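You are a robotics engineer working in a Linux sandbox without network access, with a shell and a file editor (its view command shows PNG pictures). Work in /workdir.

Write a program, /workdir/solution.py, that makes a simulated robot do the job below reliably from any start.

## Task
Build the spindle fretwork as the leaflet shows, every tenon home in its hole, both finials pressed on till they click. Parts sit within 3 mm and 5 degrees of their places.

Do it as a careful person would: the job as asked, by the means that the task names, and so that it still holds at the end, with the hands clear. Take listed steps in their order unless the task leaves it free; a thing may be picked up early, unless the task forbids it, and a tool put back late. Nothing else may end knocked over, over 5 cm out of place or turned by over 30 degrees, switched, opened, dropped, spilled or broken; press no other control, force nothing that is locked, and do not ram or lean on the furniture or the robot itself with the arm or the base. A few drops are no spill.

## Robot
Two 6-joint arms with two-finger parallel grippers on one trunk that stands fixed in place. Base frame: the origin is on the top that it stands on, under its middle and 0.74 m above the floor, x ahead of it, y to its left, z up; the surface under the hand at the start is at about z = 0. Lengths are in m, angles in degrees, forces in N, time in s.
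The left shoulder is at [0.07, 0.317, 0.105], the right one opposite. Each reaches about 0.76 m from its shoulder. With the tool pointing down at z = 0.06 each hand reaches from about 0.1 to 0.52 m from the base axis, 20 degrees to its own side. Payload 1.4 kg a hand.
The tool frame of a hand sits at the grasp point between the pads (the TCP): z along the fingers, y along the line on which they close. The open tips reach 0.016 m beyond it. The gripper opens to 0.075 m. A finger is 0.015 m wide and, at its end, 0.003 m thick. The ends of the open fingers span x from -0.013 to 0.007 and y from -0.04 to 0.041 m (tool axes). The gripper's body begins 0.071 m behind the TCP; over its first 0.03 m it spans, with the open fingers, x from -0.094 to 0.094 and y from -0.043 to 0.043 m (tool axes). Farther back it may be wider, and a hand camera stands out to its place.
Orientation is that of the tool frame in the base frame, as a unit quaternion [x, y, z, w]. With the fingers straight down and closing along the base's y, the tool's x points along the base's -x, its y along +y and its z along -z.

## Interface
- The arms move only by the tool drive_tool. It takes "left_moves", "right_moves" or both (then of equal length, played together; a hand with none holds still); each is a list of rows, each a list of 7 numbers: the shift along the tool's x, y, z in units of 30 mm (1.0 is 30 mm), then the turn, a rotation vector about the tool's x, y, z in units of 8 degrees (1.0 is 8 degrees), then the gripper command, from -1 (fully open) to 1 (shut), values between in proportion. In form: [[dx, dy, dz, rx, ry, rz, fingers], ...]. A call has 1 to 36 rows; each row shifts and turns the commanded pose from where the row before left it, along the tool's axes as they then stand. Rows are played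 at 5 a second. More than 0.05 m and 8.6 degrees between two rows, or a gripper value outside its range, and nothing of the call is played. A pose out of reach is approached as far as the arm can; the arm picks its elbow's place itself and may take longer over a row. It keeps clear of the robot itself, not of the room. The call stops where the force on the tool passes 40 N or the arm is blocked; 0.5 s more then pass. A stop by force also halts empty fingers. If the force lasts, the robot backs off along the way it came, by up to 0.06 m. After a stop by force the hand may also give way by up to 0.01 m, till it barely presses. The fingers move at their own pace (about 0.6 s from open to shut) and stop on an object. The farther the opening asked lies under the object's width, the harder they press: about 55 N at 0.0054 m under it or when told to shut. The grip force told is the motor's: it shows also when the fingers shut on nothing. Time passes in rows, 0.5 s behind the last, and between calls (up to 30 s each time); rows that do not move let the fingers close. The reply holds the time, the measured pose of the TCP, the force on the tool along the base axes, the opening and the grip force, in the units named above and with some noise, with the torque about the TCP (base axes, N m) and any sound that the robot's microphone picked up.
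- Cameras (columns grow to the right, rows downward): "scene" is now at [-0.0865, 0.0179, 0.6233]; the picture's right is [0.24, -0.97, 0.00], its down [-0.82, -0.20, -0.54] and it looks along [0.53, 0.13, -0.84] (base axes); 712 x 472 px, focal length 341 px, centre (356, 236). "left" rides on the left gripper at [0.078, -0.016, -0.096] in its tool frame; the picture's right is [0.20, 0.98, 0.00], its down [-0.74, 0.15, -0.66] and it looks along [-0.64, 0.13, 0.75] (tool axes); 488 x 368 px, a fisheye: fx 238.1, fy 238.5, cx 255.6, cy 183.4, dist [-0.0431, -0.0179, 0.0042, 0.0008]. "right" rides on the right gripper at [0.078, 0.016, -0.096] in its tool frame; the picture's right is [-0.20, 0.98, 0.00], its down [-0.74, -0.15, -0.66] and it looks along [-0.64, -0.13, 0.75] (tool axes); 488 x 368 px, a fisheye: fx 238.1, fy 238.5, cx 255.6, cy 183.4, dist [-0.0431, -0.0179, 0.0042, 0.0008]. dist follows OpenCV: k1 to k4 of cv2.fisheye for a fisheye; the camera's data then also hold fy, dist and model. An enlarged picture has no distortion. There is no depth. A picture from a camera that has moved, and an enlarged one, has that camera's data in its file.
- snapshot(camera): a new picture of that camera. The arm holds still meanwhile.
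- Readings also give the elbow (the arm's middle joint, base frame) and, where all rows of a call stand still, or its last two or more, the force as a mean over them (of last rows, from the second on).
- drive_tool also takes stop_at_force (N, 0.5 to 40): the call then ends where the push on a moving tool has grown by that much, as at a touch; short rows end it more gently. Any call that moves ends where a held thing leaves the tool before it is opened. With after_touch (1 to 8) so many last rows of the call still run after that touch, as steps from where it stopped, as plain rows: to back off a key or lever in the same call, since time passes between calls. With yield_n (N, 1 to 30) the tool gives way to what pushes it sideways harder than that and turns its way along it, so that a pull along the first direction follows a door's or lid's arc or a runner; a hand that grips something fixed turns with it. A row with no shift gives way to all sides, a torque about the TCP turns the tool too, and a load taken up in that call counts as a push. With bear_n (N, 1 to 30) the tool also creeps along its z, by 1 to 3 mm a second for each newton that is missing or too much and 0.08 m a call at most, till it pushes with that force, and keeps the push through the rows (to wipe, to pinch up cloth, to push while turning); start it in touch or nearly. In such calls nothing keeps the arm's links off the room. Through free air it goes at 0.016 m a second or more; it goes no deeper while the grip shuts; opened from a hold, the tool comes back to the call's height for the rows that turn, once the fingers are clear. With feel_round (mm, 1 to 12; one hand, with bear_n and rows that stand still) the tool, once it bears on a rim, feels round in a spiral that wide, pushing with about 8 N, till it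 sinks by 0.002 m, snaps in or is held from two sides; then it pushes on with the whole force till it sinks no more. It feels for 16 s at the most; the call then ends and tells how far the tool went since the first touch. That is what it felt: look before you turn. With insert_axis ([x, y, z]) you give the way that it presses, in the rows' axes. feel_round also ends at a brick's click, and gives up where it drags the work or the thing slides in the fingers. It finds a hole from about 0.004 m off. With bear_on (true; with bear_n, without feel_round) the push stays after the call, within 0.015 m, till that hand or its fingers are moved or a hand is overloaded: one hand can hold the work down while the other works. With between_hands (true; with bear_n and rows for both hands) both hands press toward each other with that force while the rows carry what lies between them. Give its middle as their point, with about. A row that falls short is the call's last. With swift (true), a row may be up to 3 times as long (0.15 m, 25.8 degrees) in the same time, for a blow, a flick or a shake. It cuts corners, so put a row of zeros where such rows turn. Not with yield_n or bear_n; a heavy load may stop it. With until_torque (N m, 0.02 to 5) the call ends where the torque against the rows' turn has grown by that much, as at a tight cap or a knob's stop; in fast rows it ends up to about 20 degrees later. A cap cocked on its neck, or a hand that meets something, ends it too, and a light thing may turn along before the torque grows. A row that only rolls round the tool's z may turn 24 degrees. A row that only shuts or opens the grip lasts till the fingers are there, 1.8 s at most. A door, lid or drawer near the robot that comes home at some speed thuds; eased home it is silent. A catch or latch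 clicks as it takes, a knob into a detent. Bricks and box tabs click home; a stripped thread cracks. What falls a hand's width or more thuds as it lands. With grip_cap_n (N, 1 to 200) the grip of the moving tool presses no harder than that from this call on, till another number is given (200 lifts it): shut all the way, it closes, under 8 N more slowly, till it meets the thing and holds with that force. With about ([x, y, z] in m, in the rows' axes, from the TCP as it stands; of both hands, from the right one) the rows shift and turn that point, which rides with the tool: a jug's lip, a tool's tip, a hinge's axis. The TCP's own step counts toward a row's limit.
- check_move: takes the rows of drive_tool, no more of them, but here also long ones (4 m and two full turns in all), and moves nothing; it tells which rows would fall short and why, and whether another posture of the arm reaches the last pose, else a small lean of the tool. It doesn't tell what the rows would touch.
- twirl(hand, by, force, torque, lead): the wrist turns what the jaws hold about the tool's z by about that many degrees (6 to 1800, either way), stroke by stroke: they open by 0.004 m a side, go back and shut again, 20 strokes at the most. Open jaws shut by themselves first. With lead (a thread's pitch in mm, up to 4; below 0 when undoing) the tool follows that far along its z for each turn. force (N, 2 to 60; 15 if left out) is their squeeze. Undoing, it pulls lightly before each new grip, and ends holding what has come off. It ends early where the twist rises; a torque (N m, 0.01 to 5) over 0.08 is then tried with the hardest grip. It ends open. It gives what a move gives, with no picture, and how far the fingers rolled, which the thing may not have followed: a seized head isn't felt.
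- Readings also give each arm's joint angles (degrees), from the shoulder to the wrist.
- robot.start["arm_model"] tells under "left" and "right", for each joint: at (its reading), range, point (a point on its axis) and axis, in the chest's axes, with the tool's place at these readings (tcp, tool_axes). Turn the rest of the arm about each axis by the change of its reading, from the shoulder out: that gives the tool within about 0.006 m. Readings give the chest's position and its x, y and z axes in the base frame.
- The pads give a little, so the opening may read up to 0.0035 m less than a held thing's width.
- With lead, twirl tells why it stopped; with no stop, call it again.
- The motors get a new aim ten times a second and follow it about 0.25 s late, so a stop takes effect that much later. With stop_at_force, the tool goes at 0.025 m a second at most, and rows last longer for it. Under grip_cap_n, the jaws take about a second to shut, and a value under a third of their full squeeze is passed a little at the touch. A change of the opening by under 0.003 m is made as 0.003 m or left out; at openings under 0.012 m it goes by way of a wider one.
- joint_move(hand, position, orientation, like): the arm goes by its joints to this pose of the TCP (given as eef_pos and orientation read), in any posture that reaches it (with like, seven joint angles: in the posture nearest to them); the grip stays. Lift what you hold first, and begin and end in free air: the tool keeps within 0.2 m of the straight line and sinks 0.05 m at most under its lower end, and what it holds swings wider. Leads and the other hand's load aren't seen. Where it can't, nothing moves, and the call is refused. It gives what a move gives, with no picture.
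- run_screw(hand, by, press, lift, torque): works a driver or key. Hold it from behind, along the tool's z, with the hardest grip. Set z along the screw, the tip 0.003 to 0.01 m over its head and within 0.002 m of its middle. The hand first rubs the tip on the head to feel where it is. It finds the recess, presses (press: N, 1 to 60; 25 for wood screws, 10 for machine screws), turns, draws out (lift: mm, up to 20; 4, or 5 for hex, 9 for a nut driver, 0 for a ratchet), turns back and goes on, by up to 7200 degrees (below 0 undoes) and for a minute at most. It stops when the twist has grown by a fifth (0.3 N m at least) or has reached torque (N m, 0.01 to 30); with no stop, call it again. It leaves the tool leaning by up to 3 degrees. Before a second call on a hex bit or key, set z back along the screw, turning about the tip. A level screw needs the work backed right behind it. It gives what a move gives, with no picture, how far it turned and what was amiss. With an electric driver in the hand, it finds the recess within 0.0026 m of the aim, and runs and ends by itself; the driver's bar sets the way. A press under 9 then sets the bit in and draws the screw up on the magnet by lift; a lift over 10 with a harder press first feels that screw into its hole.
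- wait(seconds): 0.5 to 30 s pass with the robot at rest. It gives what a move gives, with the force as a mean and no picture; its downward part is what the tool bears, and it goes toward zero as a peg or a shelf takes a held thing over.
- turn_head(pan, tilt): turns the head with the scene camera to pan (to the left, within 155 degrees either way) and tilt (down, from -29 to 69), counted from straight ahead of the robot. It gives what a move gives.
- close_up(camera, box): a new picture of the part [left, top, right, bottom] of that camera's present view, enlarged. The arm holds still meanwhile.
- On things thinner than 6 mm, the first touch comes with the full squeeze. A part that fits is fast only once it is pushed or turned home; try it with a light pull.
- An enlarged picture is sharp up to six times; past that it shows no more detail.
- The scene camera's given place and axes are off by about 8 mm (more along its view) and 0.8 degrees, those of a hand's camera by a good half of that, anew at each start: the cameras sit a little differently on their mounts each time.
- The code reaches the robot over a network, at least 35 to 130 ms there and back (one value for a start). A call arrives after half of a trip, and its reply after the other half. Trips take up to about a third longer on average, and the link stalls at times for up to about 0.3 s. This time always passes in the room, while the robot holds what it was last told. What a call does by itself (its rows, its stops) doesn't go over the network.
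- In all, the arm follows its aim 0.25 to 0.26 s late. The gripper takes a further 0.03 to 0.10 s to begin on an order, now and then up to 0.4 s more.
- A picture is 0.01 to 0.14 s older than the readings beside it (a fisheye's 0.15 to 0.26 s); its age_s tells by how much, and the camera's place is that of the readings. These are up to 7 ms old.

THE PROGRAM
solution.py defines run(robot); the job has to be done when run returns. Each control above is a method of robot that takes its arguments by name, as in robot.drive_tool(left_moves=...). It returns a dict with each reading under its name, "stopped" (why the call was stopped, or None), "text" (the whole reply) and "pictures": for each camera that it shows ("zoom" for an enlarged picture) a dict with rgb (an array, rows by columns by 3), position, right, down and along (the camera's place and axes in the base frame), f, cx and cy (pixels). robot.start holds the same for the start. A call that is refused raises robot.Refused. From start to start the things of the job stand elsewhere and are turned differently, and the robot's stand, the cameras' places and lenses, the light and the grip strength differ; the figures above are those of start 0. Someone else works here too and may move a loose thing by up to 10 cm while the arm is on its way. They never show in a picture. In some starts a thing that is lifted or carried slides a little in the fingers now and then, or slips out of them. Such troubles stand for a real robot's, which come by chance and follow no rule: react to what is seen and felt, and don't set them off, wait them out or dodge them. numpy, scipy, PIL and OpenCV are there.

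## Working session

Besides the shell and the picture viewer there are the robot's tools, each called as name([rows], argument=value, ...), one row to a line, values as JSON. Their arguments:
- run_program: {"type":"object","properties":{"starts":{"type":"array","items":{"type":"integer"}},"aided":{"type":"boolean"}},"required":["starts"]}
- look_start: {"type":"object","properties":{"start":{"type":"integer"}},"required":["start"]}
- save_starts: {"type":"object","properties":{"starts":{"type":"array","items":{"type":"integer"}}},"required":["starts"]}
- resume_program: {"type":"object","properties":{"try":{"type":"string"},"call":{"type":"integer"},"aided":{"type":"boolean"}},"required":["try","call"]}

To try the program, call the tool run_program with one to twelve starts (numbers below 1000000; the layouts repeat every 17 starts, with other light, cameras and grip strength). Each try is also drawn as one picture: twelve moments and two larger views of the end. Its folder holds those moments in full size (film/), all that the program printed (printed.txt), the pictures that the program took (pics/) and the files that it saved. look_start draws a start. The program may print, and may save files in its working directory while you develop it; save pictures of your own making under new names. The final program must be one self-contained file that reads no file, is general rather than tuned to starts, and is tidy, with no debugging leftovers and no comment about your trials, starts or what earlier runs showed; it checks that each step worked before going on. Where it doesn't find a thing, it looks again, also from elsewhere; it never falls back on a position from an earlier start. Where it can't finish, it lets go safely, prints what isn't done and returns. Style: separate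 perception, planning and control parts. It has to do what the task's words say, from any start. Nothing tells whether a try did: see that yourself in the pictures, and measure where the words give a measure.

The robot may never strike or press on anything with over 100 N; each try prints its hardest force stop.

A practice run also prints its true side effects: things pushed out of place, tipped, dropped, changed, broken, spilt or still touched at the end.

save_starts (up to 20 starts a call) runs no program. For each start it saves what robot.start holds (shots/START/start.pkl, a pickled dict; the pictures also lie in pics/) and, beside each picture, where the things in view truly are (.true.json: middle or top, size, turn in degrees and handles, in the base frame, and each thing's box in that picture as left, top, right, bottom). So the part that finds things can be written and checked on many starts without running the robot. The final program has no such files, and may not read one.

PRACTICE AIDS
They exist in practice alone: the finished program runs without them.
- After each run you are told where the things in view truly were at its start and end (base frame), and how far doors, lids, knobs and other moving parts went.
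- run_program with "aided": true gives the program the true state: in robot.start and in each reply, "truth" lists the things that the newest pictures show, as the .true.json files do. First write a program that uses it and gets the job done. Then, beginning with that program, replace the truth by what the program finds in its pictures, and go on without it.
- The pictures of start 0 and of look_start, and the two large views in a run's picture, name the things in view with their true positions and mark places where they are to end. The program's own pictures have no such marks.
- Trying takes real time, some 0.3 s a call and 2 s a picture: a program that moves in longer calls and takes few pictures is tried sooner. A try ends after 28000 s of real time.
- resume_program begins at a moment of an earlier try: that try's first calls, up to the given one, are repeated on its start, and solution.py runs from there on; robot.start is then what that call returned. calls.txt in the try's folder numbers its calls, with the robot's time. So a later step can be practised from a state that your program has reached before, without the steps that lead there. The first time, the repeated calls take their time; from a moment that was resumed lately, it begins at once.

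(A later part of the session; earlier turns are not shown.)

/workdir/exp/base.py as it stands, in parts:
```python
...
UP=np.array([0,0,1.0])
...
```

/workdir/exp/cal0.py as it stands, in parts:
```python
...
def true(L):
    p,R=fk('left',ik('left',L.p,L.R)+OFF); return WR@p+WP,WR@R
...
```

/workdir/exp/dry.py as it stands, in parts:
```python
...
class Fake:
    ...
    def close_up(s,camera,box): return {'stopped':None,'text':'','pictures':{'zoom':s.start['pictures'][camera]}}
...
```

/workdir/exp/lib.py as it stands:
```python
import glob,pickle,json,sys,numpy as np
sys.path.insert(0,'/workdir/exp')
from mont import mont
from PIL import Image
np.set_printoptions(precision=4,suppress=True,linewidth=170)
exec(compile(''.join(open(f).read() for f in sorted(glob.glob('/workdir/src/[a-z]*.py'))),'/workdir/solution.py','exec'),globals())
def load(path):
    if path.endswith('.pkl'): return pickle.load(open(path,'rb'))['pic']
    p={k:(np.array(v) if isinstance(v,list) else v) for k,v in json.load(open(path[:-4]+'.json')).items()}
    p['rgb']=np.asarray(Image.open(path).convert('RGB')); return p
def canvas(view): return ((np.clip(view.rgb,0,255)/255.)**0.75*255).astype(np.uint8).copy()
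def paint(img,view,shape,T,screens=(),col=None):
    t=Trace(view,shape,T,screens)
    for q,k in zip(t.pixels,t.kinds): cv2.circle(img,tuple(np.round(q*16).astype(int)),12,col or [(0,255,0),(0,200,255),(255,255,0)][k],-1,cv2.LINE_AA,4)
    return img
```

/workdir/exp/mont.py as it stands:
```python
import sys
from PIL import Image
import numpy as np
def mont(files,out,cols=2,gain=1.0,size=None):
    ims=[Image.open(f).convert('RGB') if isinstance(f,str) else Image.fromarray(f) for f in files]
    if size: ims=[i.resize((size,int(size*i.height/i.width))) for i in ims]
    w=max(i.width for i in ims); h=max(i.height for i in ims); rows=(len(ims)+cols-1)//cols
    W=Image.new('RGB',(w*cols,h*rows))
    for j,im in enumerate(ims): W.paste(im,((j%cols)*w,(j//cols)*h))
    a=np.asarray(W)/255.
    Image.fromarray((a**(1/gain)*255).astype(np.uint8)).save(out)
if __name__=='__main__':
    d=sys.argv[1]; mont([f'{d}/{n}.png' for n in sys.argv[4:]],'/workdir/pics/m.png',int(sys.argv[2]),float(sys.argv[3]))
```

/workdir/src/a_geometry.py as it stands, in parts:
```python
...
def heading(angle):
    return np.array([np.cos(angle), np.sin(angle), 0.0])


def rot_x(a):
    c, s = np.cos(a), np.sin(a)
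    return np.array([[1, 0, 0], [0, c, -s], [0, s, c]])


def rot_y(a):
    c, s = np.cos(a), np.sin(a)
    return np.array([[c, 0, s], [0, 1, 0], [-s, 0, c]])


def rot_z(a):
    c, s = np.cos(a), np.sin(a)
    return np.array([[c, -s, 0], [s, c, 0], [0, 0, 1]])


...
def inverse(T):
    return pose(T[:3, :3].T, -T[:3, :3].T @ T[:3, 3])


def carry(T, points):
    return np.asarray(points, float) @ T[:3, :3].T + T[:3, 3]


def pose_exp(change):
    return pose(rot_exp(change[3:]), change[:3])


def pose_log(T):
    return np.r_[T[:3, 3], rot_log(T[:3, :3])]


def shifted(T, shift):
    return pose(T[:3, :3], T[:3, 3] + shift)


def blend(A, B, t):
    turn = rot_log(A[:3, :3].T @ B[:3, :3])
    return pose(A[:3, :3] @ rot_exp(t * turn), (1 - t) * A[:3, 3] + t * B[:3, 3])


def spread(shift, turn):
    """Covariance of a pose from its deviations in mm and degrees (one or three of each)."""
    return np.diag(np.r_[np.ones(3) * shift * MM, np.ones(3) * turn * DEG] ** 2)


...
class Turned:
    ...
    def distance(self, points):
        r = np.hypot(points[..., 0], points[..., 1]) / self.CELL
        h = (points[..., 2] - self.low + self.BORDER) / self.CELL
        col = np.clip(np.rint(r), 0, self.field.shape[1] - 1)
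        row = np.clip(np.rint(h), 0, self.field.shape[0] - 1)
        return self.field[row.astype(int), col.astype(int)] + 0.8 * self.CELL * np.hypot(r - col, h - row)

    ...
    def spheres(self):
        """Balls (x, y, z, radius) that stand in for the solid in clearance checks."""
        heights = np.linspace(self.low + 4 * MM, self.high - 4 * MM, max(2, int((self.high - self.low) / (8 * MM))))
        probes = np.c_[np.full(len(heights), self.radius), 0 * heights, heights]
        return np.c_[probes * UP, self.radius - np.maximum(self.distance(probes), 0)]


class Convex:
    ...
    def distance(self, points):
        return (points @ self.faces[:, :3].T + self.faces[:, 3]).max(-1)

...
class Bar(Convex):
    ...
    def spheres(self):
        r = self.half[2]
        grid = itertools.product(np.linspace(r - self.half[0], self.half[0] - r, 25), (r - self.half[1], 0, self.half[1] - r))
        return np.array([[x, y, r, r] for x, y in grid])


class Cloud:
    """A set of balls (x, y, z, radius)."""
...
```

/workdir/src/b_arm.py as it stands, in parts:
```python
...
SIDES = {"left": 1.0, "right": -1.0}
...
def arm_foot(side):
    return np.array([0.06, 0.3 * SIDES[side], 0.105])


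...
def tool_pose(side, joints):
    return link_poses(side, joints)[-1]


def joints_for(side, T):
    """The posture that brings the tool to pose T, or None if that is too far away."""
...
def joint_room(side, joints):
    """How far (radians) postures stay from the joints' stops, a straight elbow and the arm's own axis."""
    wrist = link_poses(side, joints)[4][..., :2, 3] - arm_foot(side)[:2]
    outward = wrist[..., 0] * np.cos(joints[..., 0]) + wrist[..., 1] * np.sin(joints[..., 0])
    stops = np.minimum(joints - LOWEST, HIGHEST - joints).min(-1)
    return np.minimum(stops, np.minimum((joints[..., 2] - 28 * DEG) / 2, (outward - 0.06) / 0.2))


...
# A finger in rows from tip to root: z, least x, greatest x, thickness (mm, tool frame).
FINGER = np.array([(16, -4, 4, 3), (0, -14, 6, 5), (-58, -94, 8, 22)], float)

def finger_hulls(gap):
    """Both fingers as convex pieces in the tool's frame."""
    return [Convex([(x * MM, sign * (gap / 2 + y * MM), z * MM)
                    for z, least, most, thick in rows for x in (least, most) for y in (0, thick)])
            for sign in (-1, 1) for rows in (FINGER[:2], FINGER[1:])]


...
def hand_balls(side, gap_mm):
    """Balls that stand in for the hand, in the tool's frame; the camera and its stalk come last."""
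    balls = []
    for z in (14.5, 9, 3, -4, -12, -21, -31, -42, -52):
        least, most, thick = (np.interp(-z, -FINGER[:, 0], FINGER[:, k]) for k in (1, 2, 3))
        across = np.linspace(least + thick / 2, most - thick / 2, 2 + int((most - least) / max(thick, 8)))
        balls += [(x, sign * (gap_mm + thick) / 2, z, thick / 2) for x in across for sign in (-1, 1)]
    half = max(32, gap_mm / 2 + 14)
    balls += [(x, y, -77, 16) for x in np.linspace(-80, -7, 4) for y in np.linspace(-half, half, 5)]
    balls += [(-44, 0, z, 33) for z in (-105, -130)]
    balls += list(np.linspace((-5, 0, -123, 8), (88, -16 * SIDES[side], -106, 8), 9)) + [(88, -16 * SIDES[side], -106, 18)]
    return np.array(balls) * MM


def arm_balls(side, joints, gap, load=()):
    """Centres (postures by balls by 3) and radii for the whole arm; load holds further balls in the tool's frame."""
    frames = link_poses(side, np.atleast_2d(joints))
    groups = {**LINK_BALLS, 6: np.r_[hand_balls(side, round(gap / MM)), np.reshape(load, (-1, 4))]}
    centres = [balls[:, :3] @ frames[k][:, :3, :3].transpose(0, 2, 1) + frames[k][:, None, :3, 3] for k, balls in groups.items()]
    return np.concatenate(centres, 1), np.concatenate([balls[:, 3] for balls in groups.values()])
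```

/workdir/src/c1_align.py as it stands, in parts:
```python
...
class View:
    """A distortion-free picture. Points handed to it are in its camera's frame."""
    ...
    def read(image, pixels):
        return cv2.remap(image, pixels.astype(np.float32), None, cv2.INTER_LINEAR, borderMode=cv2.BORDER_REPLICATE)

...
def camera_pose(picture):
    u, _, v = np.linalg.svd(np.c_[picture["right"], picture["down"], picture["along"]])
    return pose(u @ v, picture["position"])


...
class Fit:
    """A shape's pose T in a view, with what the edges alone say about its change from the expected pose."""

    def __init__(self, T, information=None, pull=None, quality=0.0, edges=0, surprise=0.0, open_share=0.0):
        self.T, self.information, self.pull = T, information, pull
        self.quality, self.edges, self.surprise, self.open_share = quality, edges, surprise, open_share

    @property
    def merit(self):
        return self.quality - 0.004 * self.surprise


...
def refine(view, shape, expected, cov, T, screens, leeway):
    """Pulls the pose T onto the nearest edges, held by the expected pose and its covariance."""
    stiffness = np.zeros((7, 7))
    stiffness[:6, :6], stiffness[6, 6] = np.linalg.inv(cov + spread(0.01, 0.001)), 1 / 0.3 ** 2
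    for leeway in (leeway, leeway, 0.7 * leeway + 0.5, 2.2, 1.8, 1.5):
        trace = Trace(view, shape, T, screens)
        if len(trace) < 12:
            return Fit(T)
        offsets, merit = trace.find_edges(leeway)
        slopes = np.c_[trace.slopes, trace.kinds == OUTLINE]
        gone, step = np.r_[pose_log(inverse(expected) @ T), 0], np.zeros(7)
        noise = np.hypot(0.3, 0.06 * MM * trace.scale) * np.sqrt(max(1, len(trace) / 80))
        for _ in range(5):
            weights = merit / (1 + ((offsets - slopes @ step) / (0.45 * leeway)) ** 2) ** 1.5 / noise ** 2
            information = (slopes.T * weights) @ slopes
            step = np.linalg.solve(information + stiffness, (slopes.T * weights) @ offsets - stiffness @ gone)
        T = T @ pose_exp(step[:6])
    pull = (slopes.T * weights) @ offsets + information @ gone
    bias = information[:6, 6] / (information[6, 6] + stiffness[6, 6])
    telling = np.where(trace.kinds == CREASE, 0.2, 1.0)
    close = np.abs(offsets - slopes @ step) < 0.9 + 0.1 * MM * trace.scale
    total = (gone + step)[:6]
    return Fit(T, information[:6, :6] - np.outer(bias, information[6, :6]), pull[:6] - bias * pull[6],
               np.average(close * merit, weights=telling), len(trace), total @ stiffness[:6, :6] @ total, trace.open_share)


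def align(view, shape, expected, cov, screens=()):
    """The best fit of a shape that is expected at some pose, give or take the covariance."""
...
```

View /workdir/pics/m.png

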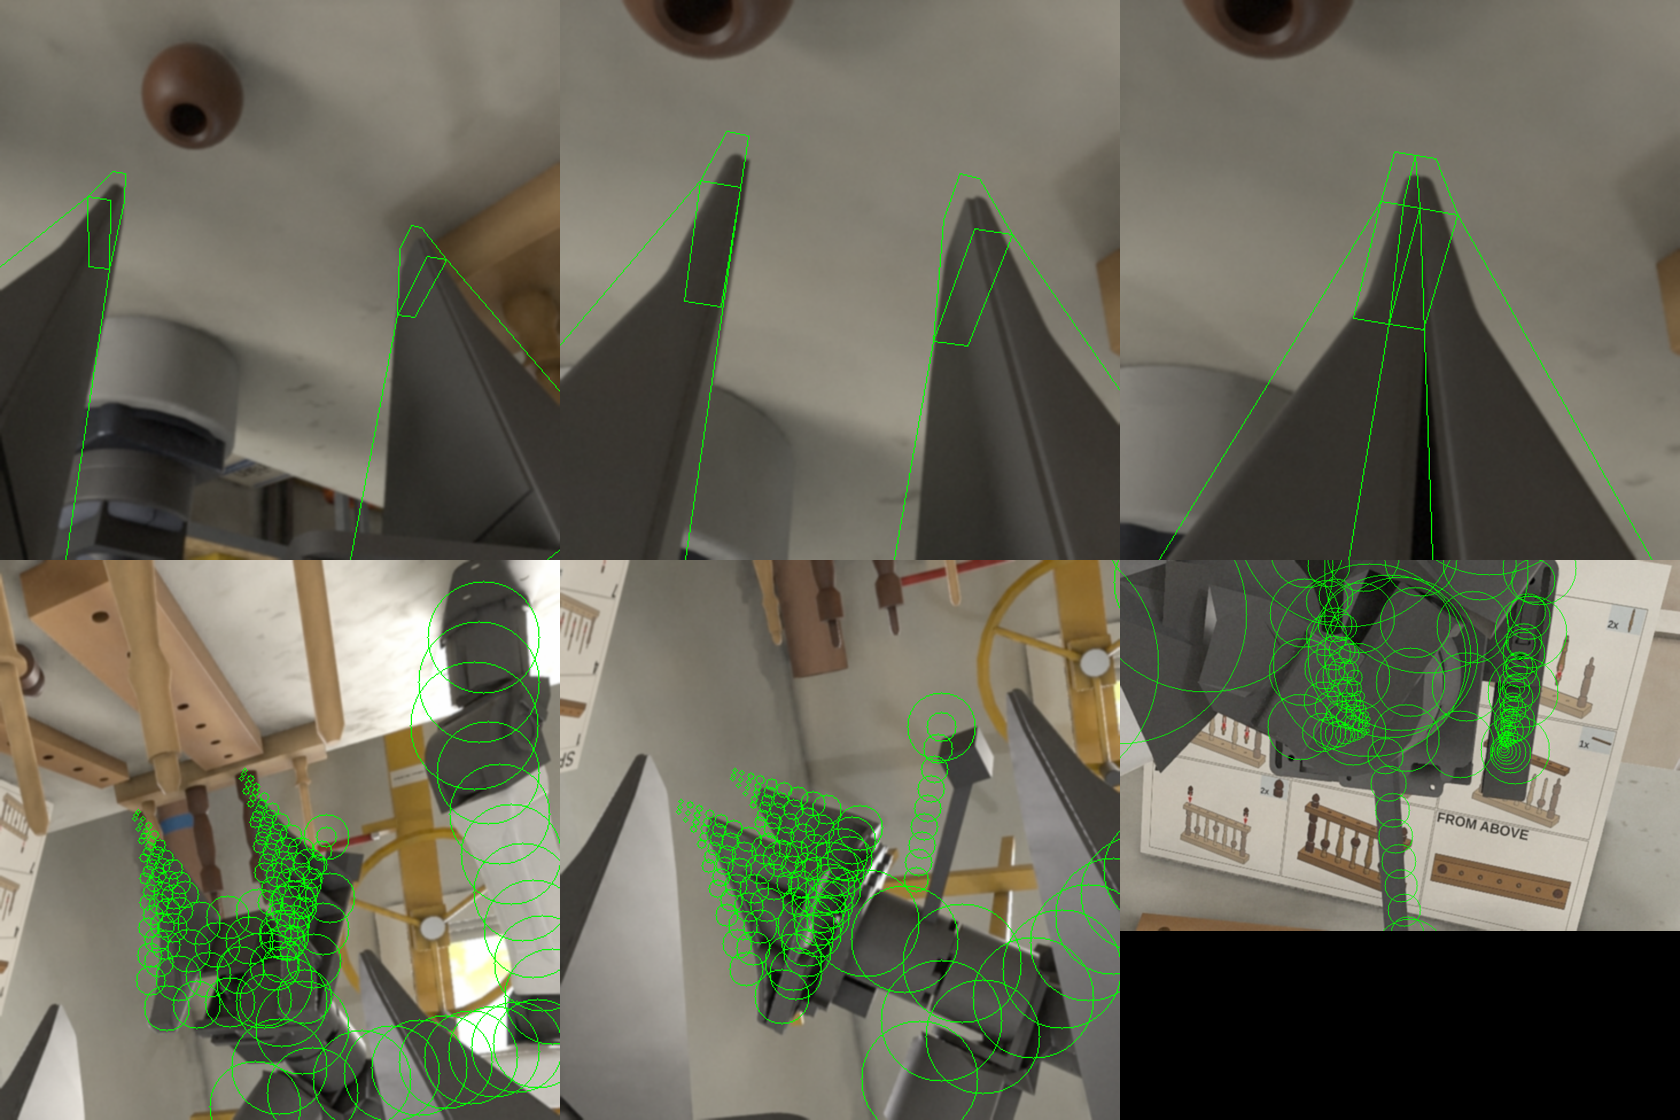

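```bash
cd /workdir; python3 - <<'EOF'
s=open('src/b_arm.py').read()
s=s.replace("FINGER = np.array([(16, -4, 4, 3), (0, -14, 6, 5), (-58, -94, 8, 22)], float)","FINGER = np.array([(16, -4, 2, 3), (0, -14, 4, 4), (-16, -34, 5, 6), (-62, -94, 8, 21)], float)")
s=s.replace("for rows in (FINGER[:2], FINGER[1:])]","for rows in (FINGER[:3], FINGER[2:])]")
s=s.replace("for z in (14.5, 9, 3, -4, -12, -21, -31, -42, -52):","for z in (14.5, 9, 3, -4, -12, -21, -31, -42, -54):")
s=s.replace("(x, y, -77, 16)","(x, y, -79, 16)")
open('src/b_arm.py','w').write(s)
EOF
cat > src/c2_belief.py <<'EOF'


# ======================================================================================
# Perception: what the program believes
# ======================================================================================

class Unknown:
    """Six numbers that are being estimated: a pose or a set of joint angles."""

    def __init__(self, value, first_row):
        self.value, self.rows = value, np.arange(first_row, first_row + 6)

    def nudged(self, change):
        return self.value + change if self.value.ndim == 1 else self.value @ pose_exp(change)


class Table:
    """The frame that everything else is counted from."""

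    unknowns = ()

    @staticmethod
    def pose():
        return np.eye(4)


TABLE = Table()


def relative(frame, other):
    """The pose of other as seen from frame."""
    return inverse(frame.pose()) @ other.pose()


class Belief:
    """One Kalman filter over the errors of arms and cameras and the places of all things."""

    def __init__(self):
        self.unknowns, self.cov = [], np.zeros((0, 0))

    def add(self, value, cov):
        self.unknowns.append(Unknown(value, len(self.cov)))
        self.cov = np.pad(self.cov, (0, 6))
        self.loosen(self.unknowns[-1], cov)
        return self.unknowns[-1]

    def loosen(self, unknown, cov):
        self.cov[np.ix_(unknown.rows, unknown.rows)] += cov

    def fade(self, unknown, share, cov):
        """Keeps only that share of what is known; the rest returns to the covariance given."""
        self.cov[unknown.rows] *= share
        self.cov[:, unknown.rows] *= share
        self.loosen(unknown, (1 - share ** 2) * cov)

    def linearise(self, frame, other):
        """The relative pose of two frames and how it changes with each unknown."""
        T, slopes = relative(frame, other), np.zeros((6, len(self.cov)))
        back = inverse(T)
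        for unknown in set(frame.unknowns) ^ set(other.unknowns):
            value = unknown.value
            for row, change in zip(unknown.rows, np.eye(6) * 1e-6):
                unknown.value = unknown.nudged(change)
                slopes[:, row] = pose_log(back @ relative(frame, other)) / 1e-6
                unknown.value = value
        return T, slopes

    def predict(self, frame, other):
        T, slopes = self.linearise(frame, other)
        return T, slopes @ self.cov @ slopes.T

    def fuse(self, frame, other, anchor, information, pull):
        """Takes in a measurement of the relative pose, given as information and pull about the anchor pose."""
        before, total = [unknown.value for unknown in self.unknowns], np.zeros(len(self.cov))
        for _ in range(3):
            T, slopes = self.linearise(frame, other)
            gain = self.cov @ slopes.T @ np.linalg.inv(np.eye(6) + information @ slopes @ self.cov @ slopes.T)
            total = gain @ (pull - information @ (pose_log(inverse(anchor) @ T) - slopes @ total))
            for unknown, value in zip(self.unknowns, before):
                unknown.value = value
                unknown.value = unknown.nudged(total[unknown.rows])
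        self.cov -= gain @ information @ slopes @ self.cov
        self.cov = (self.cov + self.cov.T) / 2

    def hand_over(self, thing, parent):
        """From now on the thing rides on another parent; it stays where it is."""
        thing.place.value, slopes = self.linearise(parent, thing)
        thing.parent = parent
        self.cov[thing.place.rows] = slopes @ self.cov
        self.cov[:, thing.place.rows] = self.cov @ slopes.T

    def set_down(self, thing, parent, place, cov):
        """Forgets where the thing was and takes it to be at that place on its parent."""
        thing.parent, thing.place.value = parent, place
        self.fade(thing.place, 0.0, cov)


class Thing:
    """A part or a rack, at some place on its parent: the table, another thing or a hand."""

    def __init__(self, belief, kind, parent, place, cov):
        self.kind, self.shape, self.parent = kind, SHAPES[kind], parent
        self.place = belief.add(place, cov)

    @property
    def unknowns(self):
        return self.parent.unknowns + (self.place,)

    def pose(self):
        return self.parent.pose() @ self.place.value

    def middle(self):
        return carry(self.pose(), self.shape.middle)

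    def rides_on(self, frame):
        return self.parent is frame or isinstance(self.parent, Thing) and self.parent.rides_on(frame)


class Arm:
    """Where a tool truly is: its readings, plus joint offsets, a shifted foot and a drift that comes with moving."""

    DRIFT = spread(1.0, 0.2)

    def __init__(self, belief, side, readings):
        self.belief, self.side, self.gap = belief, side, readings[side + "_finger_gap"]
        self.joints = joints_for(side, self.read_tool(readings))
        self.offsets = belief.add(np.zeros(6), np.eye(6) * (1.8 * DEG) ** 2)
        self.foot = belief.add(pose(p=arm_foot(side)), spread(1.0, 0.1))
        self.drift = belief.add(np.eye(4), self.DRIFT)
        self.unknowns = (self.offsets, self.foot, self.drift)

    def read_tool(self, readings):
        turn = Rotation.from_quat(readings[self.side + "_orientation"]).as_matrix()
        return pose(turn, readings[self.side + "_eef_pos"])

    def reading(self):
        return tool_pose(self.side, self.joints)

    def moved_to(self, reading):
        joints = joints_for(self.side, reading)
        if joints is not None:
            share = np.exp(-np.linalg.norm(joints - self.joints) / (45 * DEG))
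            self.drift.value = blend(np.eye(4), self.drift.value, share)
            self.belief.fade(self.drift, share, self.DRIFT)
            self.joints = joints

    def footing(self):
        return self.foot.value @ pose(p=-arm_foot(self.side))

    def pose(self):
        return self.footing() @ tool_pose(self.side, self.joints + self.offsets.value) @ self.drift.value

    def joints_at(self, T):
        """The joint readings at which the tool truly has pose T, or None."""
        joints = joints_for(self.side, inverse(self.footing()) @ T @ inverse(self.drift.value))
        return None if joints is None else joints - self.offsets.value

    def balls_at(self, joints, gap, load=()):
        centres, radii = arm_balls(self.side, joints + self.offsets.value, gap, load)
        return carry(self.footing(), centres), radii

    def body(self):
        centres, radii = self.balls_at(self.joints, self.gap)
        return Cloud(np.c_[centres[0], radii])


class Camera:
    """A camera on a hand, or the scene camera on the table's frame, a little off its told place."""

    def __init__(self, belief, name, picture, parent):
        self.name, self.parent, self.lens = name, parent, picture
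        self.size = np.array(picture["rgb"].shape[1::-1])
        self.balance = np.ones(3)
        self.told = camera_pose(picture) if parent is TABLE else inverse(parent.reading()) @ camera_pose(picture)
        self.mount = belief.add(self.told, spread((6, 6, 10), 0.6) if parent is TABLE else spread((3, 3, 5), 0.35))
        self.unknowns = parent.unknowns + (self.mount,)

    def pose(self):
        return self.parent.pose() @ self.mount.value

    def pixels(self, points):
        """Where points of the camera's frame lie in its plain picture."""
        lens, aside = self.lens, np.linalg.norm(points[..., :2], axis=-1, keepdims=True) + 1e-9
        angle = np.arctan2(aside, points[..., 2:])
        if lens.get("model") == "fisheye":
            angle = np.minimum(angle, 80 * DEG)
            out = angle * (1 + sum(k * angle ** (2 * n + 2) for n, k in enumerate(lens["dist"])))
        else:
            out = np.tan(np.minimum(angle, 85 * DEG))
        return points[..., :2] / aside * out * lens["f"] + [lens["cx"], lens["cy"]]

    def covers(self, points):
        pixels = self.pixels(points)
        ahead = points[..., 2] > np.cos(52 * DEG) * np.linalg.norm(points, axis=-1)
        return ((pixels > 2) & (pixels < self.size - 2)).all(-1) & ahead


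class World:
    """The arms, the cameras, the things found so far and the clutter around them."""

    def __init__(self, start):
        self.belief, self.things, self.clutter = Belief(), [], None
        self.arms = {side: Arm(self.belief, side, start) for side in SIDES}
        self.cameras = {name: Camera(self.belief, name, start["pictures"][name], self.arms.get(name, TABLE))
                        for name in ("scene", *SIDES)}

    def add(self, kind, parent, place, cov):
        self.things.append(Thing(self.belief, kind, parent, place, cov))
        return self.things[-1]

    def forget(self, thing):
        self.things = [other for other in self.things if other is not thing and not other.rides_on(thing)]

    def all_of(self, *kinds):
        return [thing for thing in self.things if thing.kind in kinds]

    def screens(self, camera, thing):
        """What may hide the thing from that camera: (shape, pose in the camera's frame)."""
        back = inverse(camera.pose())
        found = [(other.shape, back @ other.pose()) for other in self.things if other is not thing]
        for arm in self.arms.values():
            if arm is camera.parent:
                found += [(hull, back @ arm.pose()) for hull in finger_hulls(arm.gap)]
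            else:
                found.append((arm.body(), back))
        if thing is None:
            return found
        target = carry(back, thing.middle())

        def in_the_way(shape, T):
            middle = carry(T, shape.middle)
            along = np.clip(middle @ target / (target @ target), 0, 1)
            return np.linalg.norm(middle - along * target) < shape.reach + thing.shape.reach + 0.02
        return [screen for screen in found if in_the_way(*screen)]
EOF
cat > src/c3_eyes.py <<'EOF'


# ======================================================================================
# Perception: looking at known things
# ======================================================================================

GOOD_FIT = 0.55


def outline_points(thing, low=-1.0, high=1.0):
    """Points in the table's frame that span a thing; low and high cut it along its length."""
    shape = thing.shape
    if isinstance(shape, Bar):
        along = np.linspace(max(low, -shape.half[0]), min(high, shape.half[0]), 12)
        points = itertools.product(along, (-shape.half[1], shape.half[1]), (0, shape.size[2]))
    else:
        along = np.linspace(max(low, shape.low), min(high, shape.high), 8)
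        points = [shape.radius * heading(a * np.pi / 3) + h * UP for a in range(6) for h in along]
    return carry(thing.pose(), list(points))


class Eyes:
    """Takes enlarged pictures and corrects the belief by them."""

    def __init__(self, robot, world):
        self.robot, self.world, self.belief = robot, world, world.belief

    def shoot(self, camera, points, pad=8 * MM):
        """An enlarged picture of those of the points (table frame) that the camera covers, or None."""
        points = carry(inverse(camera.pose()), points)
        points = points[camera.covers(points)]
        if not len(points):
            return None
        pixels, pad = camera.pixels(points), pad * camera.lens["f"] / np.linalg.norm(points, axis=1, keepdims=True)
        return self.shoot_box(camera, (pixels - pad).min(0), (pixels + pad).max(0))

    def shoot_box(self, camera, low, high):
        middle, half = (low + high) / 2, np.maximum((high - low) / 2, camera.size / 16)
        box = np.r_[np.maximum(middle - half, 0), np.minimum(middle + half, camera.size)]
        picture = self.robot.close_up(camera=camera.name, box=[float(edge) for edge in box])["pictures"]["zoom"]
        view = View(picture, camera.balance)
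        if camera.parent is not TABLE:
            camera.parent.moved_to(view.told @ inverse(camera.told))
        return view

    def fit(self, view, camera, thing, leeway=None):
        expected, cov = self.belief.predict(camera, thing)
        cov = cov + spread(0.3, 0.15) + (0 if leeway is None else leeway)
        return align(view, thing.shape, expected, cov, self.world.screens(camera, thing))

    def accept(self, camera, thing, fit):
        """Takes a fit into the belief, allowing for what the shapes and the edges cannot tell exactly."""
        sight = thing.shape.middle - inverse(fit.anchor)[:3, 3]
        floor = spread(0.08, 0.03 if isinstance(thing.shape, Bar) else 0.08 * 0.1 / thing.shape.reach)
        floor[:3, :3] += np.outer(sight, sight) * (0.0002 / thing.shape.reach ** 0.7) ** 2
        soften = np.linalg.inv(np.eye(6) + fit.information @ floor)
        self.belief.fuse(camera, thing, fit.anchor, soften @ fit.information, soften @ fit.pull)

    def observe(self, view, camera, thing, leeways=()):
        """Seeks the thing where it should be, then with each leeway. True or False: seen or not. None: out of sight."""
        for leeway in (None, *leeways):
            fit = self.fit(view, camera, thing, leeway)
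            if fit.edges < 25:
                return None
            if fit.quality > GOOD_FIT and fit.surprise < 25:
                if leeway is not None:
                    self.belief.loosen(thing.place, leeway)
                self.accept(camera, thing, fit)
                return True
        return False

    def look(self, camera, points, things, pad=8 * MM):
        """One picture of the points; things maps each thing to seek in it to its leeways. Tells what was seen."""
        view = self.shoot(camera, points, pad)
        return {thing: view and self.observe(view, camera, thing, leeways) for thing, leeways in things.items()}
EOF
python3 - <<'EOF'
s=open('/workdir/src/c1_align.py').read()
s=s.replace('''    """A shape's pose T in a view, with what the edges alone say about its change from the expected pose."""

    def __init__(self, T, information=None, pull=None, quality=0.0, edges=0, surprise=0.0, open_share=0.0):
        self.T, self.information, self.pull = T, information, pull
''','''    """A shape's pose T in a view, with what the edges alone say about its change from the anchor pose."""

    def __init__(self, T, anchor=None, information=None, pull=None, quality=0.0, edges=0, surprise=0.0, open_share=0.0):
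        self.T, self.anchor, self.information, self.pull = T, anchor, information, pull
''')
s=s.replace("pull = (slopes.T * weights) @ offsets + information @ gone","pull = (slopes.T * weights) @ offsets")
s=s.replace("return Fit(T, information[:6, :6]","return Fit(T, trace.T, information[:6, :6]")
open('/workdir/src/c1_align.py','w').write(s)
EOF
python3 - <<'EOF'
import sys; sys.path.insert(0,'/workdir/exp')
from mont import mont
mont(['/workdir/shots/%d/pics/000_scene.png'%k for k in range(1,17)],'/workdir/pics/m.png',4,1.0,size=500)
EOF
```

```text
(no output)
```

View /workdir/pics/m.png

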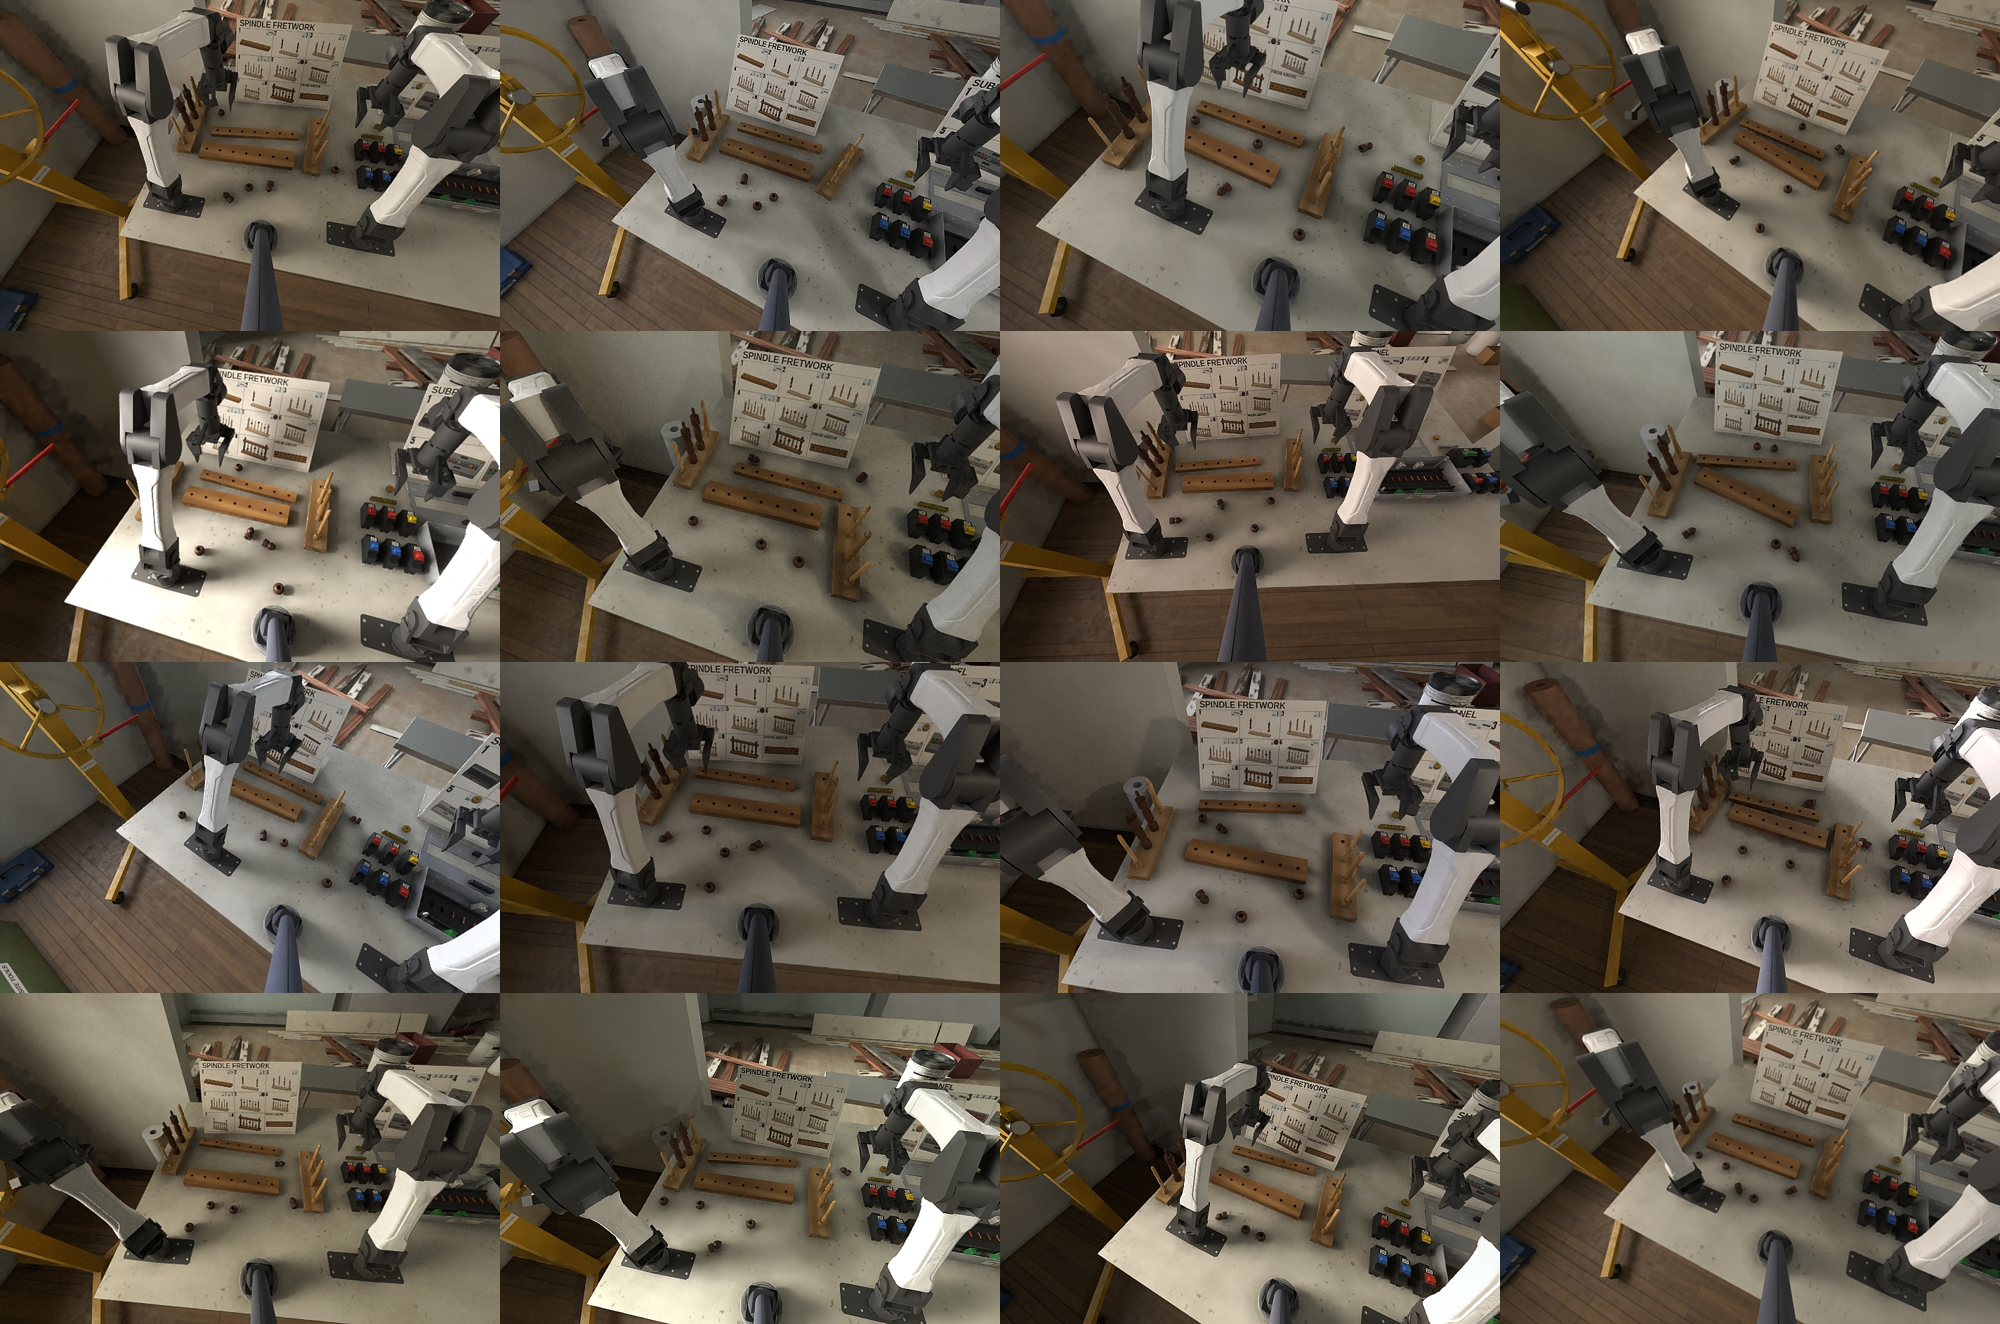

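```bash
cd /workdir; cat > src/d_plan.py <<'EOF'


# ======================================================================================
# Planning
# ======================================================================================

class Trouble(Exception):
    """A step did not go as planned; it may be tried anew."""


TRAVEL_CLEARANCE = 22 * MM
BACK_OFF = 45 * MM
HOVER = 8 * MM


class Obstacles:
    """What one arm, with a given finger gap and whatever it holds, has to keep clear of."""

    def __init__(self, world, arm, gap, loaded=True, ignore=()):
        self.arm, self.gap, self.clutter = arm, gap, world.clutter
        held = [thing for thing in world.things if thing.rides_on(arm)]
        self.load = np.zeros((0, 4))
        for thing in held if loaded else ():
            balls = thing.shape.spheres()
            self.load = np.r_[self.load, np.c_[carry(relative(arm, thing), balls[:, :3]), balls[:, 3]]]
        self.solids = [(thing.shape, thing.pose()) for thing in world.things if thing not in held and thing not in ignore]
        self.solids += [(POLE, np.eye(4))] + [(other.body(), np.eye(4)) for other in world.arms.values() if other is not arm]

    def add(self, shape, T):
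        self.solids.append((shape, T))
        return self

    def clearance(self, joints):
        """The least distance to anything for each posture, up to 40 mm."""
        centres, radii = self.arm.balls_at(joints, self.gap, self.load)
        trunk = len(LINK_BALLS[0]) + len(LINK_BALLS[1])
        hand = trunk + len(LINK_BALLS[2]) + len(LINK_BALLS[3])
        own = np.linalg.norm(centres[:, hand::3, None] - centres[:, None, :trunk], axis=3) - radii[hand::3, None] - radii[:trunk]
        centres, radii = centres[:, len(LINK_BALLS[0]) + 2:], radii[len(LINK_BALLS[0]) + 2:]
        points, radii = centres.reshape(-1, 3), np.tile(radii, len(centres))
        room = np.minimum(points[:, 2] - radii, 40 * MM)
        if self.clutter is not None:
            room = np.minimum(room, self.clutter.distance(points) - radii)
        for shape, T in self.solids:
            near = ((points - carry(T, shape.middle)) ** 2).sum(1) < (shape.reach + radii + 40 * MM) ** 2
            if near.any():
                room[near] = np.minimum(room[near], shape.distance(carry(inverse(T), points[near])) - radii[near])
        return np.minimum(room.reshape(len(centres), -1).min(1), own.min((1, 2)) + 5 * MM)


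def joint_travel(change):
    """Roughly how far (m) the hand moves with a change of posture."""
    return np.linalg.norm(change * [0.45, 0.45, 0.4, 0.35, 0.3, 0.2], axis=-1)


def between(a, b, step):
    return np.linspace(a, b, 2 + int(joint_travel(b - a) / step))


def find_route(obstacles, start, goal):
    """Postures from start to goal between which the arm can move freely: two random trees that grow together."""
    ends, side = np.array([start, goal]), obstacles.arm.side
    tight, least_room = obstacles.clearance(ends), min(joint_room(side, ends).min() - 0.01, 0)

    def free(a, b):
        path = between(a, b, 10 * MM)
        away = joint_travel(path[:, None] - ends)
        needed = np.minimum((tight - 1.5 * MM + 0.15 * np.maximum(away - 0.02, 0)).min(1), TRAVEL_CLEARANCE)
        return (joint_room(side, path) >= least_room).all() and (obstacles.clearance(path) >= needed).all()

    def nearest(tree, posture):
        return tree[joint_travel(np.array([branch[-1] for branch in tree]) - posture).argmin()]

    if free(start, goal):
        return [start, goal]
    rng, trees = np.random.default_rng(0), ([[start]], [[goal]])
    for attempt in range(1200):
        grown, other = trees[attempt % 2], trees[1 - attempt % 2]
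        sample = start + rng.random() * (goal - start) + rng.normal((0, -12, -15, 0, 0, 0), (20, 20, 25, 25, 20, 25)) * DEG
        branch = nearest(grown, sample)
        tip = branch[-1] + (sample - branch[-1]) * min(1, rng.uniform(0.03, 0.2) / joint_travel(sample - branch[-1]))
        if free(branch[-1], tip):
            grown.append(branch + [tip])
            if free(tip, nearest(other, tip)[-1]):
                route = grown[-1] + nearest(other, tip)[::-1]
                return shorten(route[::-1] if attempt % 2 else route, free)
    raise Trouble("no free way for the %s arm" % side)


def shorten(route, free):
    route = [route[0]] + [posture for a, b in zip(route, route[1:]) for posture in between(a, b, 0.06)[1:]]
    short, at = [route[0]], 0
    while at < len(route) - 1:
        at = next((k for k in range(len(route) - 1, at + 1, -1) if free(route[at], route[k])), at + 1)
        short.append(route[at])
    return short


class Grip:
    """A way to hold a part: the tool's pose in the part's frame, the width there and how much it is liked."""

    def __init__(self, height, tilt_deg, width, merit):
        self.tool = pose(rot_y(np.pi - tilt_deg * DEG), height * MM * UP)
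        self.width, self.merit = width * MM, merit
        self.opening = self.width + 16 * MM


def grips_for(kind):
    """Tilts count from the part's axis. A little tilt keeps the soft wrist right above the part."""
    if kind == "top rail":
        return [Grip(18.5 - abs(tilt) / 20, tilt, 40, -abs(tilt - 10) / 15) for tilt in range(-30, 51, 5)]
    if kind == "finial":
        return [Grip(height, tilt, 24, -abs(tilt - 70) / 25) for height in (15,) for tilt in (12, 20, 55, 60, 65, 70, 80, 90)]
    if kind == "ball":
        return [Grip(0, tilt, 28, -abs(tilt - 22) / 15) for tilt in (12, 16, 20, 25, 30, 36, 55, 65, 75, 90)]
    height, width = {"post": (112, 28), "spindle": (119, 14)}.get(kind, (114, 10))
    return [Grip(height, tilt, width, -abs(tilt - 14) / 12) for tilt in (12, 16, 20, 25, 30, 38, 55, 65, 75, 90)]


def twins(kind):
    """The turns that leave a part looking the same."""
    turns = [pose(rot_z(a * DEG)) for a in range(0, 360, 180 if kind == "top rail" else 10)]
    return turns + [turn @ pose(rot_x(np.pi)) for turn in turns] if kind == "ball" else turns


def backed_off(tool, distance=BACK_OFF):
    return shifted(tool, -distance * tool[:3, 2])


def best_station(obstacles, ways):
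    """Of several ways (lists of tool poses), the one with most room: (merit, its number), or None."""
    arm, numbers, postures = obstacles.arm, [], []
    for number, way in enumerate(ways):
        joints = list(itertools.takewhile(lambda found: found is not None, map(arm.joints_at, way)))
        if len(joints) == len(way):
            numbers.append(number)
            postures.append(joints)
    if not numbers:
        return None
    postures = np.array(postures)
    room = joint_room(arm.side, postures).min(1)
    usable = room > 1 * DEG
    if not usable.any():
        return None
    numbers, postures, room = np.array(numbers)[usable], postures[usable], room[usable]
    clearance = obstacles.clearance(postures.reshape(-1, 6)).reshape(len(postures), -1).min(1)
    merit = (-6 * np.exp(-clearance / (4 * MM)) - 2 * np.exp(-room / (3 * DEG))
             - (postures[:, 0, 4] / (45 * DEG)) ** 2 - 0.4 * (postures[:, 0, 5] / (90 * DEG)) ** 2)
    merit[clearance < 1.5 * MM] = -np.inf
    return (merit.max(), numbers[merit.argmax()]) if np.isfinite(merit.max()) else None


class Seat:
    """Where a part belongs: a place on its base, entered straight from above over the length of the stroke."""

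    def __init__(self, name, kind, base, place, stroke, slack=0.0):
        self.name, self.kind, self.base, self.place = name, kind, base, place
        self.stroke, self.slack = stroke * MM, slack * MM

    @property
    def unknowns(self):
        return self.base.unknowns

    def pose(self):
        return self.base.pose() @ self.place


class Transfer:
    """How one arm takes a part to a seat: the grip and the tool's pose at both ends."""

    def __init__(self, arm, grip, take, leave, merit):
        self.arm, self.grip, self.take, self.leave, self.merit = arm, grip, take, leave, merit


def plan_leaving(world, arm, part, tools, gap, seat):
    """The best of some poses of the tool in the part's frame for seating the part: (merit, tool pose), or None."""
    released = shifted(seat.pose(), seat.slack * UP)
    tools = [released @ tool for tool in tools]
    obstacles = Obstacles(world, arm, gap, loaded=False, ignore=[part]).add(part.shape, released)
    ways = [[tool, backed_off(tool, BACK_OFF / 2), backed_off(tool)] for tool in tools]
    hovers = [arm.joints_at(shifted(tool, (seat.stroke - seat.slack + 2 * HOVER) * UP)) for tool in tools]
    usable = [k for k, joints in enumerate(hovers) if joints is not None and joint_room(arm.side, joints) > 2 * DEG]
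    best = best_station(obstacles, [ways[k] for k in usable])
    return best and (best[0], tools[usable[best[1]]])


def plan_transfer(world, arm, part, start, seat):
    """The best way for this arm to bring a part from the pose start to its seat, or None."""
    plans, turns = [], twins(part.kind)
    for grip in grips_for(part.kind):
        tools = [turn @ grip.tool for turn in turns]
        takes = [tool for tool in start @ np.array(tools) if tool[2, 2] < 0.1]
        obstacles = Obstacles(world, arm, grip.opening, ignore=[part]).add(part.shape, start)
        take = best_station(obstacles, [[tool, backed_off(tool, BACK_OFF / 2), backed_off(tool)] for tool in takes])
        leave = take and plan_leaving(world, arm, part, tools, grip.opening, seat)
        if leave:
            plans.append(Transfer(arm, grip, takes[take[1]], leave[1], grip.merit + take[0] + leave[0]))
    return max(plans, key=lambda plan: plan.merit, default=None)
EOF
cat > exp/truthworld.py <<'EOF'
from lib import *
NAMES={'wide bottom rail':'bottom rail','narrow top rail':'top rail','drilled offcut':'rack','dark end post':'post','turned spindle':'spindle','low collar dowel':'low dowel','high collar dowel':'high dowel','drilled ball':'ball','acorn finial':'finial'}
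def truth_things(k):
    seen={}
    for c in ('scene','left','right'):
        for t in json.load(open(f'/workdir/shots/{k}/pics/000_{c}.true.json'))['things']:
            if t['name'] in NAMES: seen[(t['name'],tuple(t['centre']))]=t
    return list(seen.values())
def true_pose(t):
    kind=NAMES[t['name']]; S=SHAPES[kind]; R=rot_z(t['yaw']*DEG)
    if kind=='finial': R=R@rot_y(90*DEG)
    return kind,pose(R,np.array(t['centre'])-R@S.middle)
EOF
python3 - <<'EOF'
import sys; sys.path.insert(0,'/workdir/exp')
from truthworld import *
for k in range(17):
    th=truth_things(k); from collections import Counter
    print(k,dict(Counter(NAMES[t['name']] for t in th)))
EOF
cat runs/007_start0/printed.txt | tail -5 | cut -c1-3000
```

```text
0 {'bottom rail': 1, 'post': 2, 'low dowel': 2, 'spindle': 2, 'high dowel': 1, 'ball': 3, 'top rail': 1, 'finial': 2}
1 {'bottom rail': 1, 'post': 2, 'low dowel': 2, 'spindle': 2, 'high dowel': 1, 'ball': 3, 'top rail': 1, 'finial': 2}
2 {'bottom rail': 1, 'post': 2, 'low dowel': 2, 'spindle': 2, 'high dowel': 1, 'ball': 3, 'top rail': 1, 'finial': 2}
3 {'bottom rail': 1, 'post': 2, 'low dowel': 2, 'spindle': 2, 'high dowel': 1, 'ball': 3, 'top rail': 1, 'finial': 2}
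4 {'bottom rail': 1, 'post': 2, 'low dowel': 2, 'spindle': 2, 'high dowel': 1, 'ball': 3, 'top rail': 1, 'finial': 2}
5 {'bottom rail': 1, 'post': 2, 'low dowel': 2, 'spindle': 2, 'high dowel': 1, 'ball': 3, 'top rail': 1, 'finial': 2}
6 {'bottom rail': 1, 'post': 2, 'low dowel': 2, 'spindle': 2, 'high dowel': 1, 'ball': 3, 'top rail': 1, 'finial': 2}
7 {'bottom rail': 1, 'post': 2, 'low dowel': 2, 'spindle': 2, 'high dowel': 1, 'ball': 3, 'top rail': 1, 'finial': 2}
8 {'bottom rail': 1, 'post': 2, 'low dowel': 2, 'spindle': 2, 'high dowel': 1, 'ball': 3, 'top rail': 1, 'finial': 2}
9 {'bottom rail': 1, 'post': 2, 'low dowel': 2, 'spindle': 2, 'high dowel': 1, 'ball': 3, 'top rail': 1, 'finial': 2}
10 {'bottom rail': 1, 'post': 2, 'low dowel': 2, 'spindle': 2, 'high dowel': 1, 'ball': 3, 'top rail': 1, 'finial': 2}
11 {'bottom rail': 1, 'post': 2, 'low dowel': 2, 'spindle': 2, 'high dowel': 1, 'ball': 3, 'top rail': 1, 'finial': 2}
12 {'bottom rail': 1, 'post': 2, 'low dowel': 2, 'spindle': 2, 'high dowel': 1, 'ball': 3, 'top rail': 1, 'finial': 2}
13 {'bottom rail': 1, 'post': 2, 'low dowel': 2, 'spindle': 2, 'high dowel': 1, 'ball': 3, 'top rail': 1, 'finial': 2}
14 {'bottom rail': 1, 'post': 2, 'low dowel': 2, 'spindle': 2, 'high dowel': 1, 'ball': 3, 'top rail': 1, 'finial': 2}
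15 {'bottom rail': 1, 'post': 2, 'low dowel': 2, 'spindle': 2, 'high dowel': 1, 'ball': 3, 'top rail': 1, 'finial': 2}
16 {'bottom rail': 1, 'post': 2, 'low dowel': 2, 'spindle': 2, 'high dowel': 1, 'ball': 3, 'top rail': 1, 'finial': 2}
s_fin2 [371. 260. 406. 295.] 4612.5 -83.5 -324.6 (472, 712, 3)
s_ball1 [339. 276. 369. 307.] 5243.5 384.4 -611.9 (472, 712, 3)
s_ball2 [476. 234. 503. 261.] 5456.8 -1779.2 49.6 (472, 712, 3)
0.0304
0.0
```

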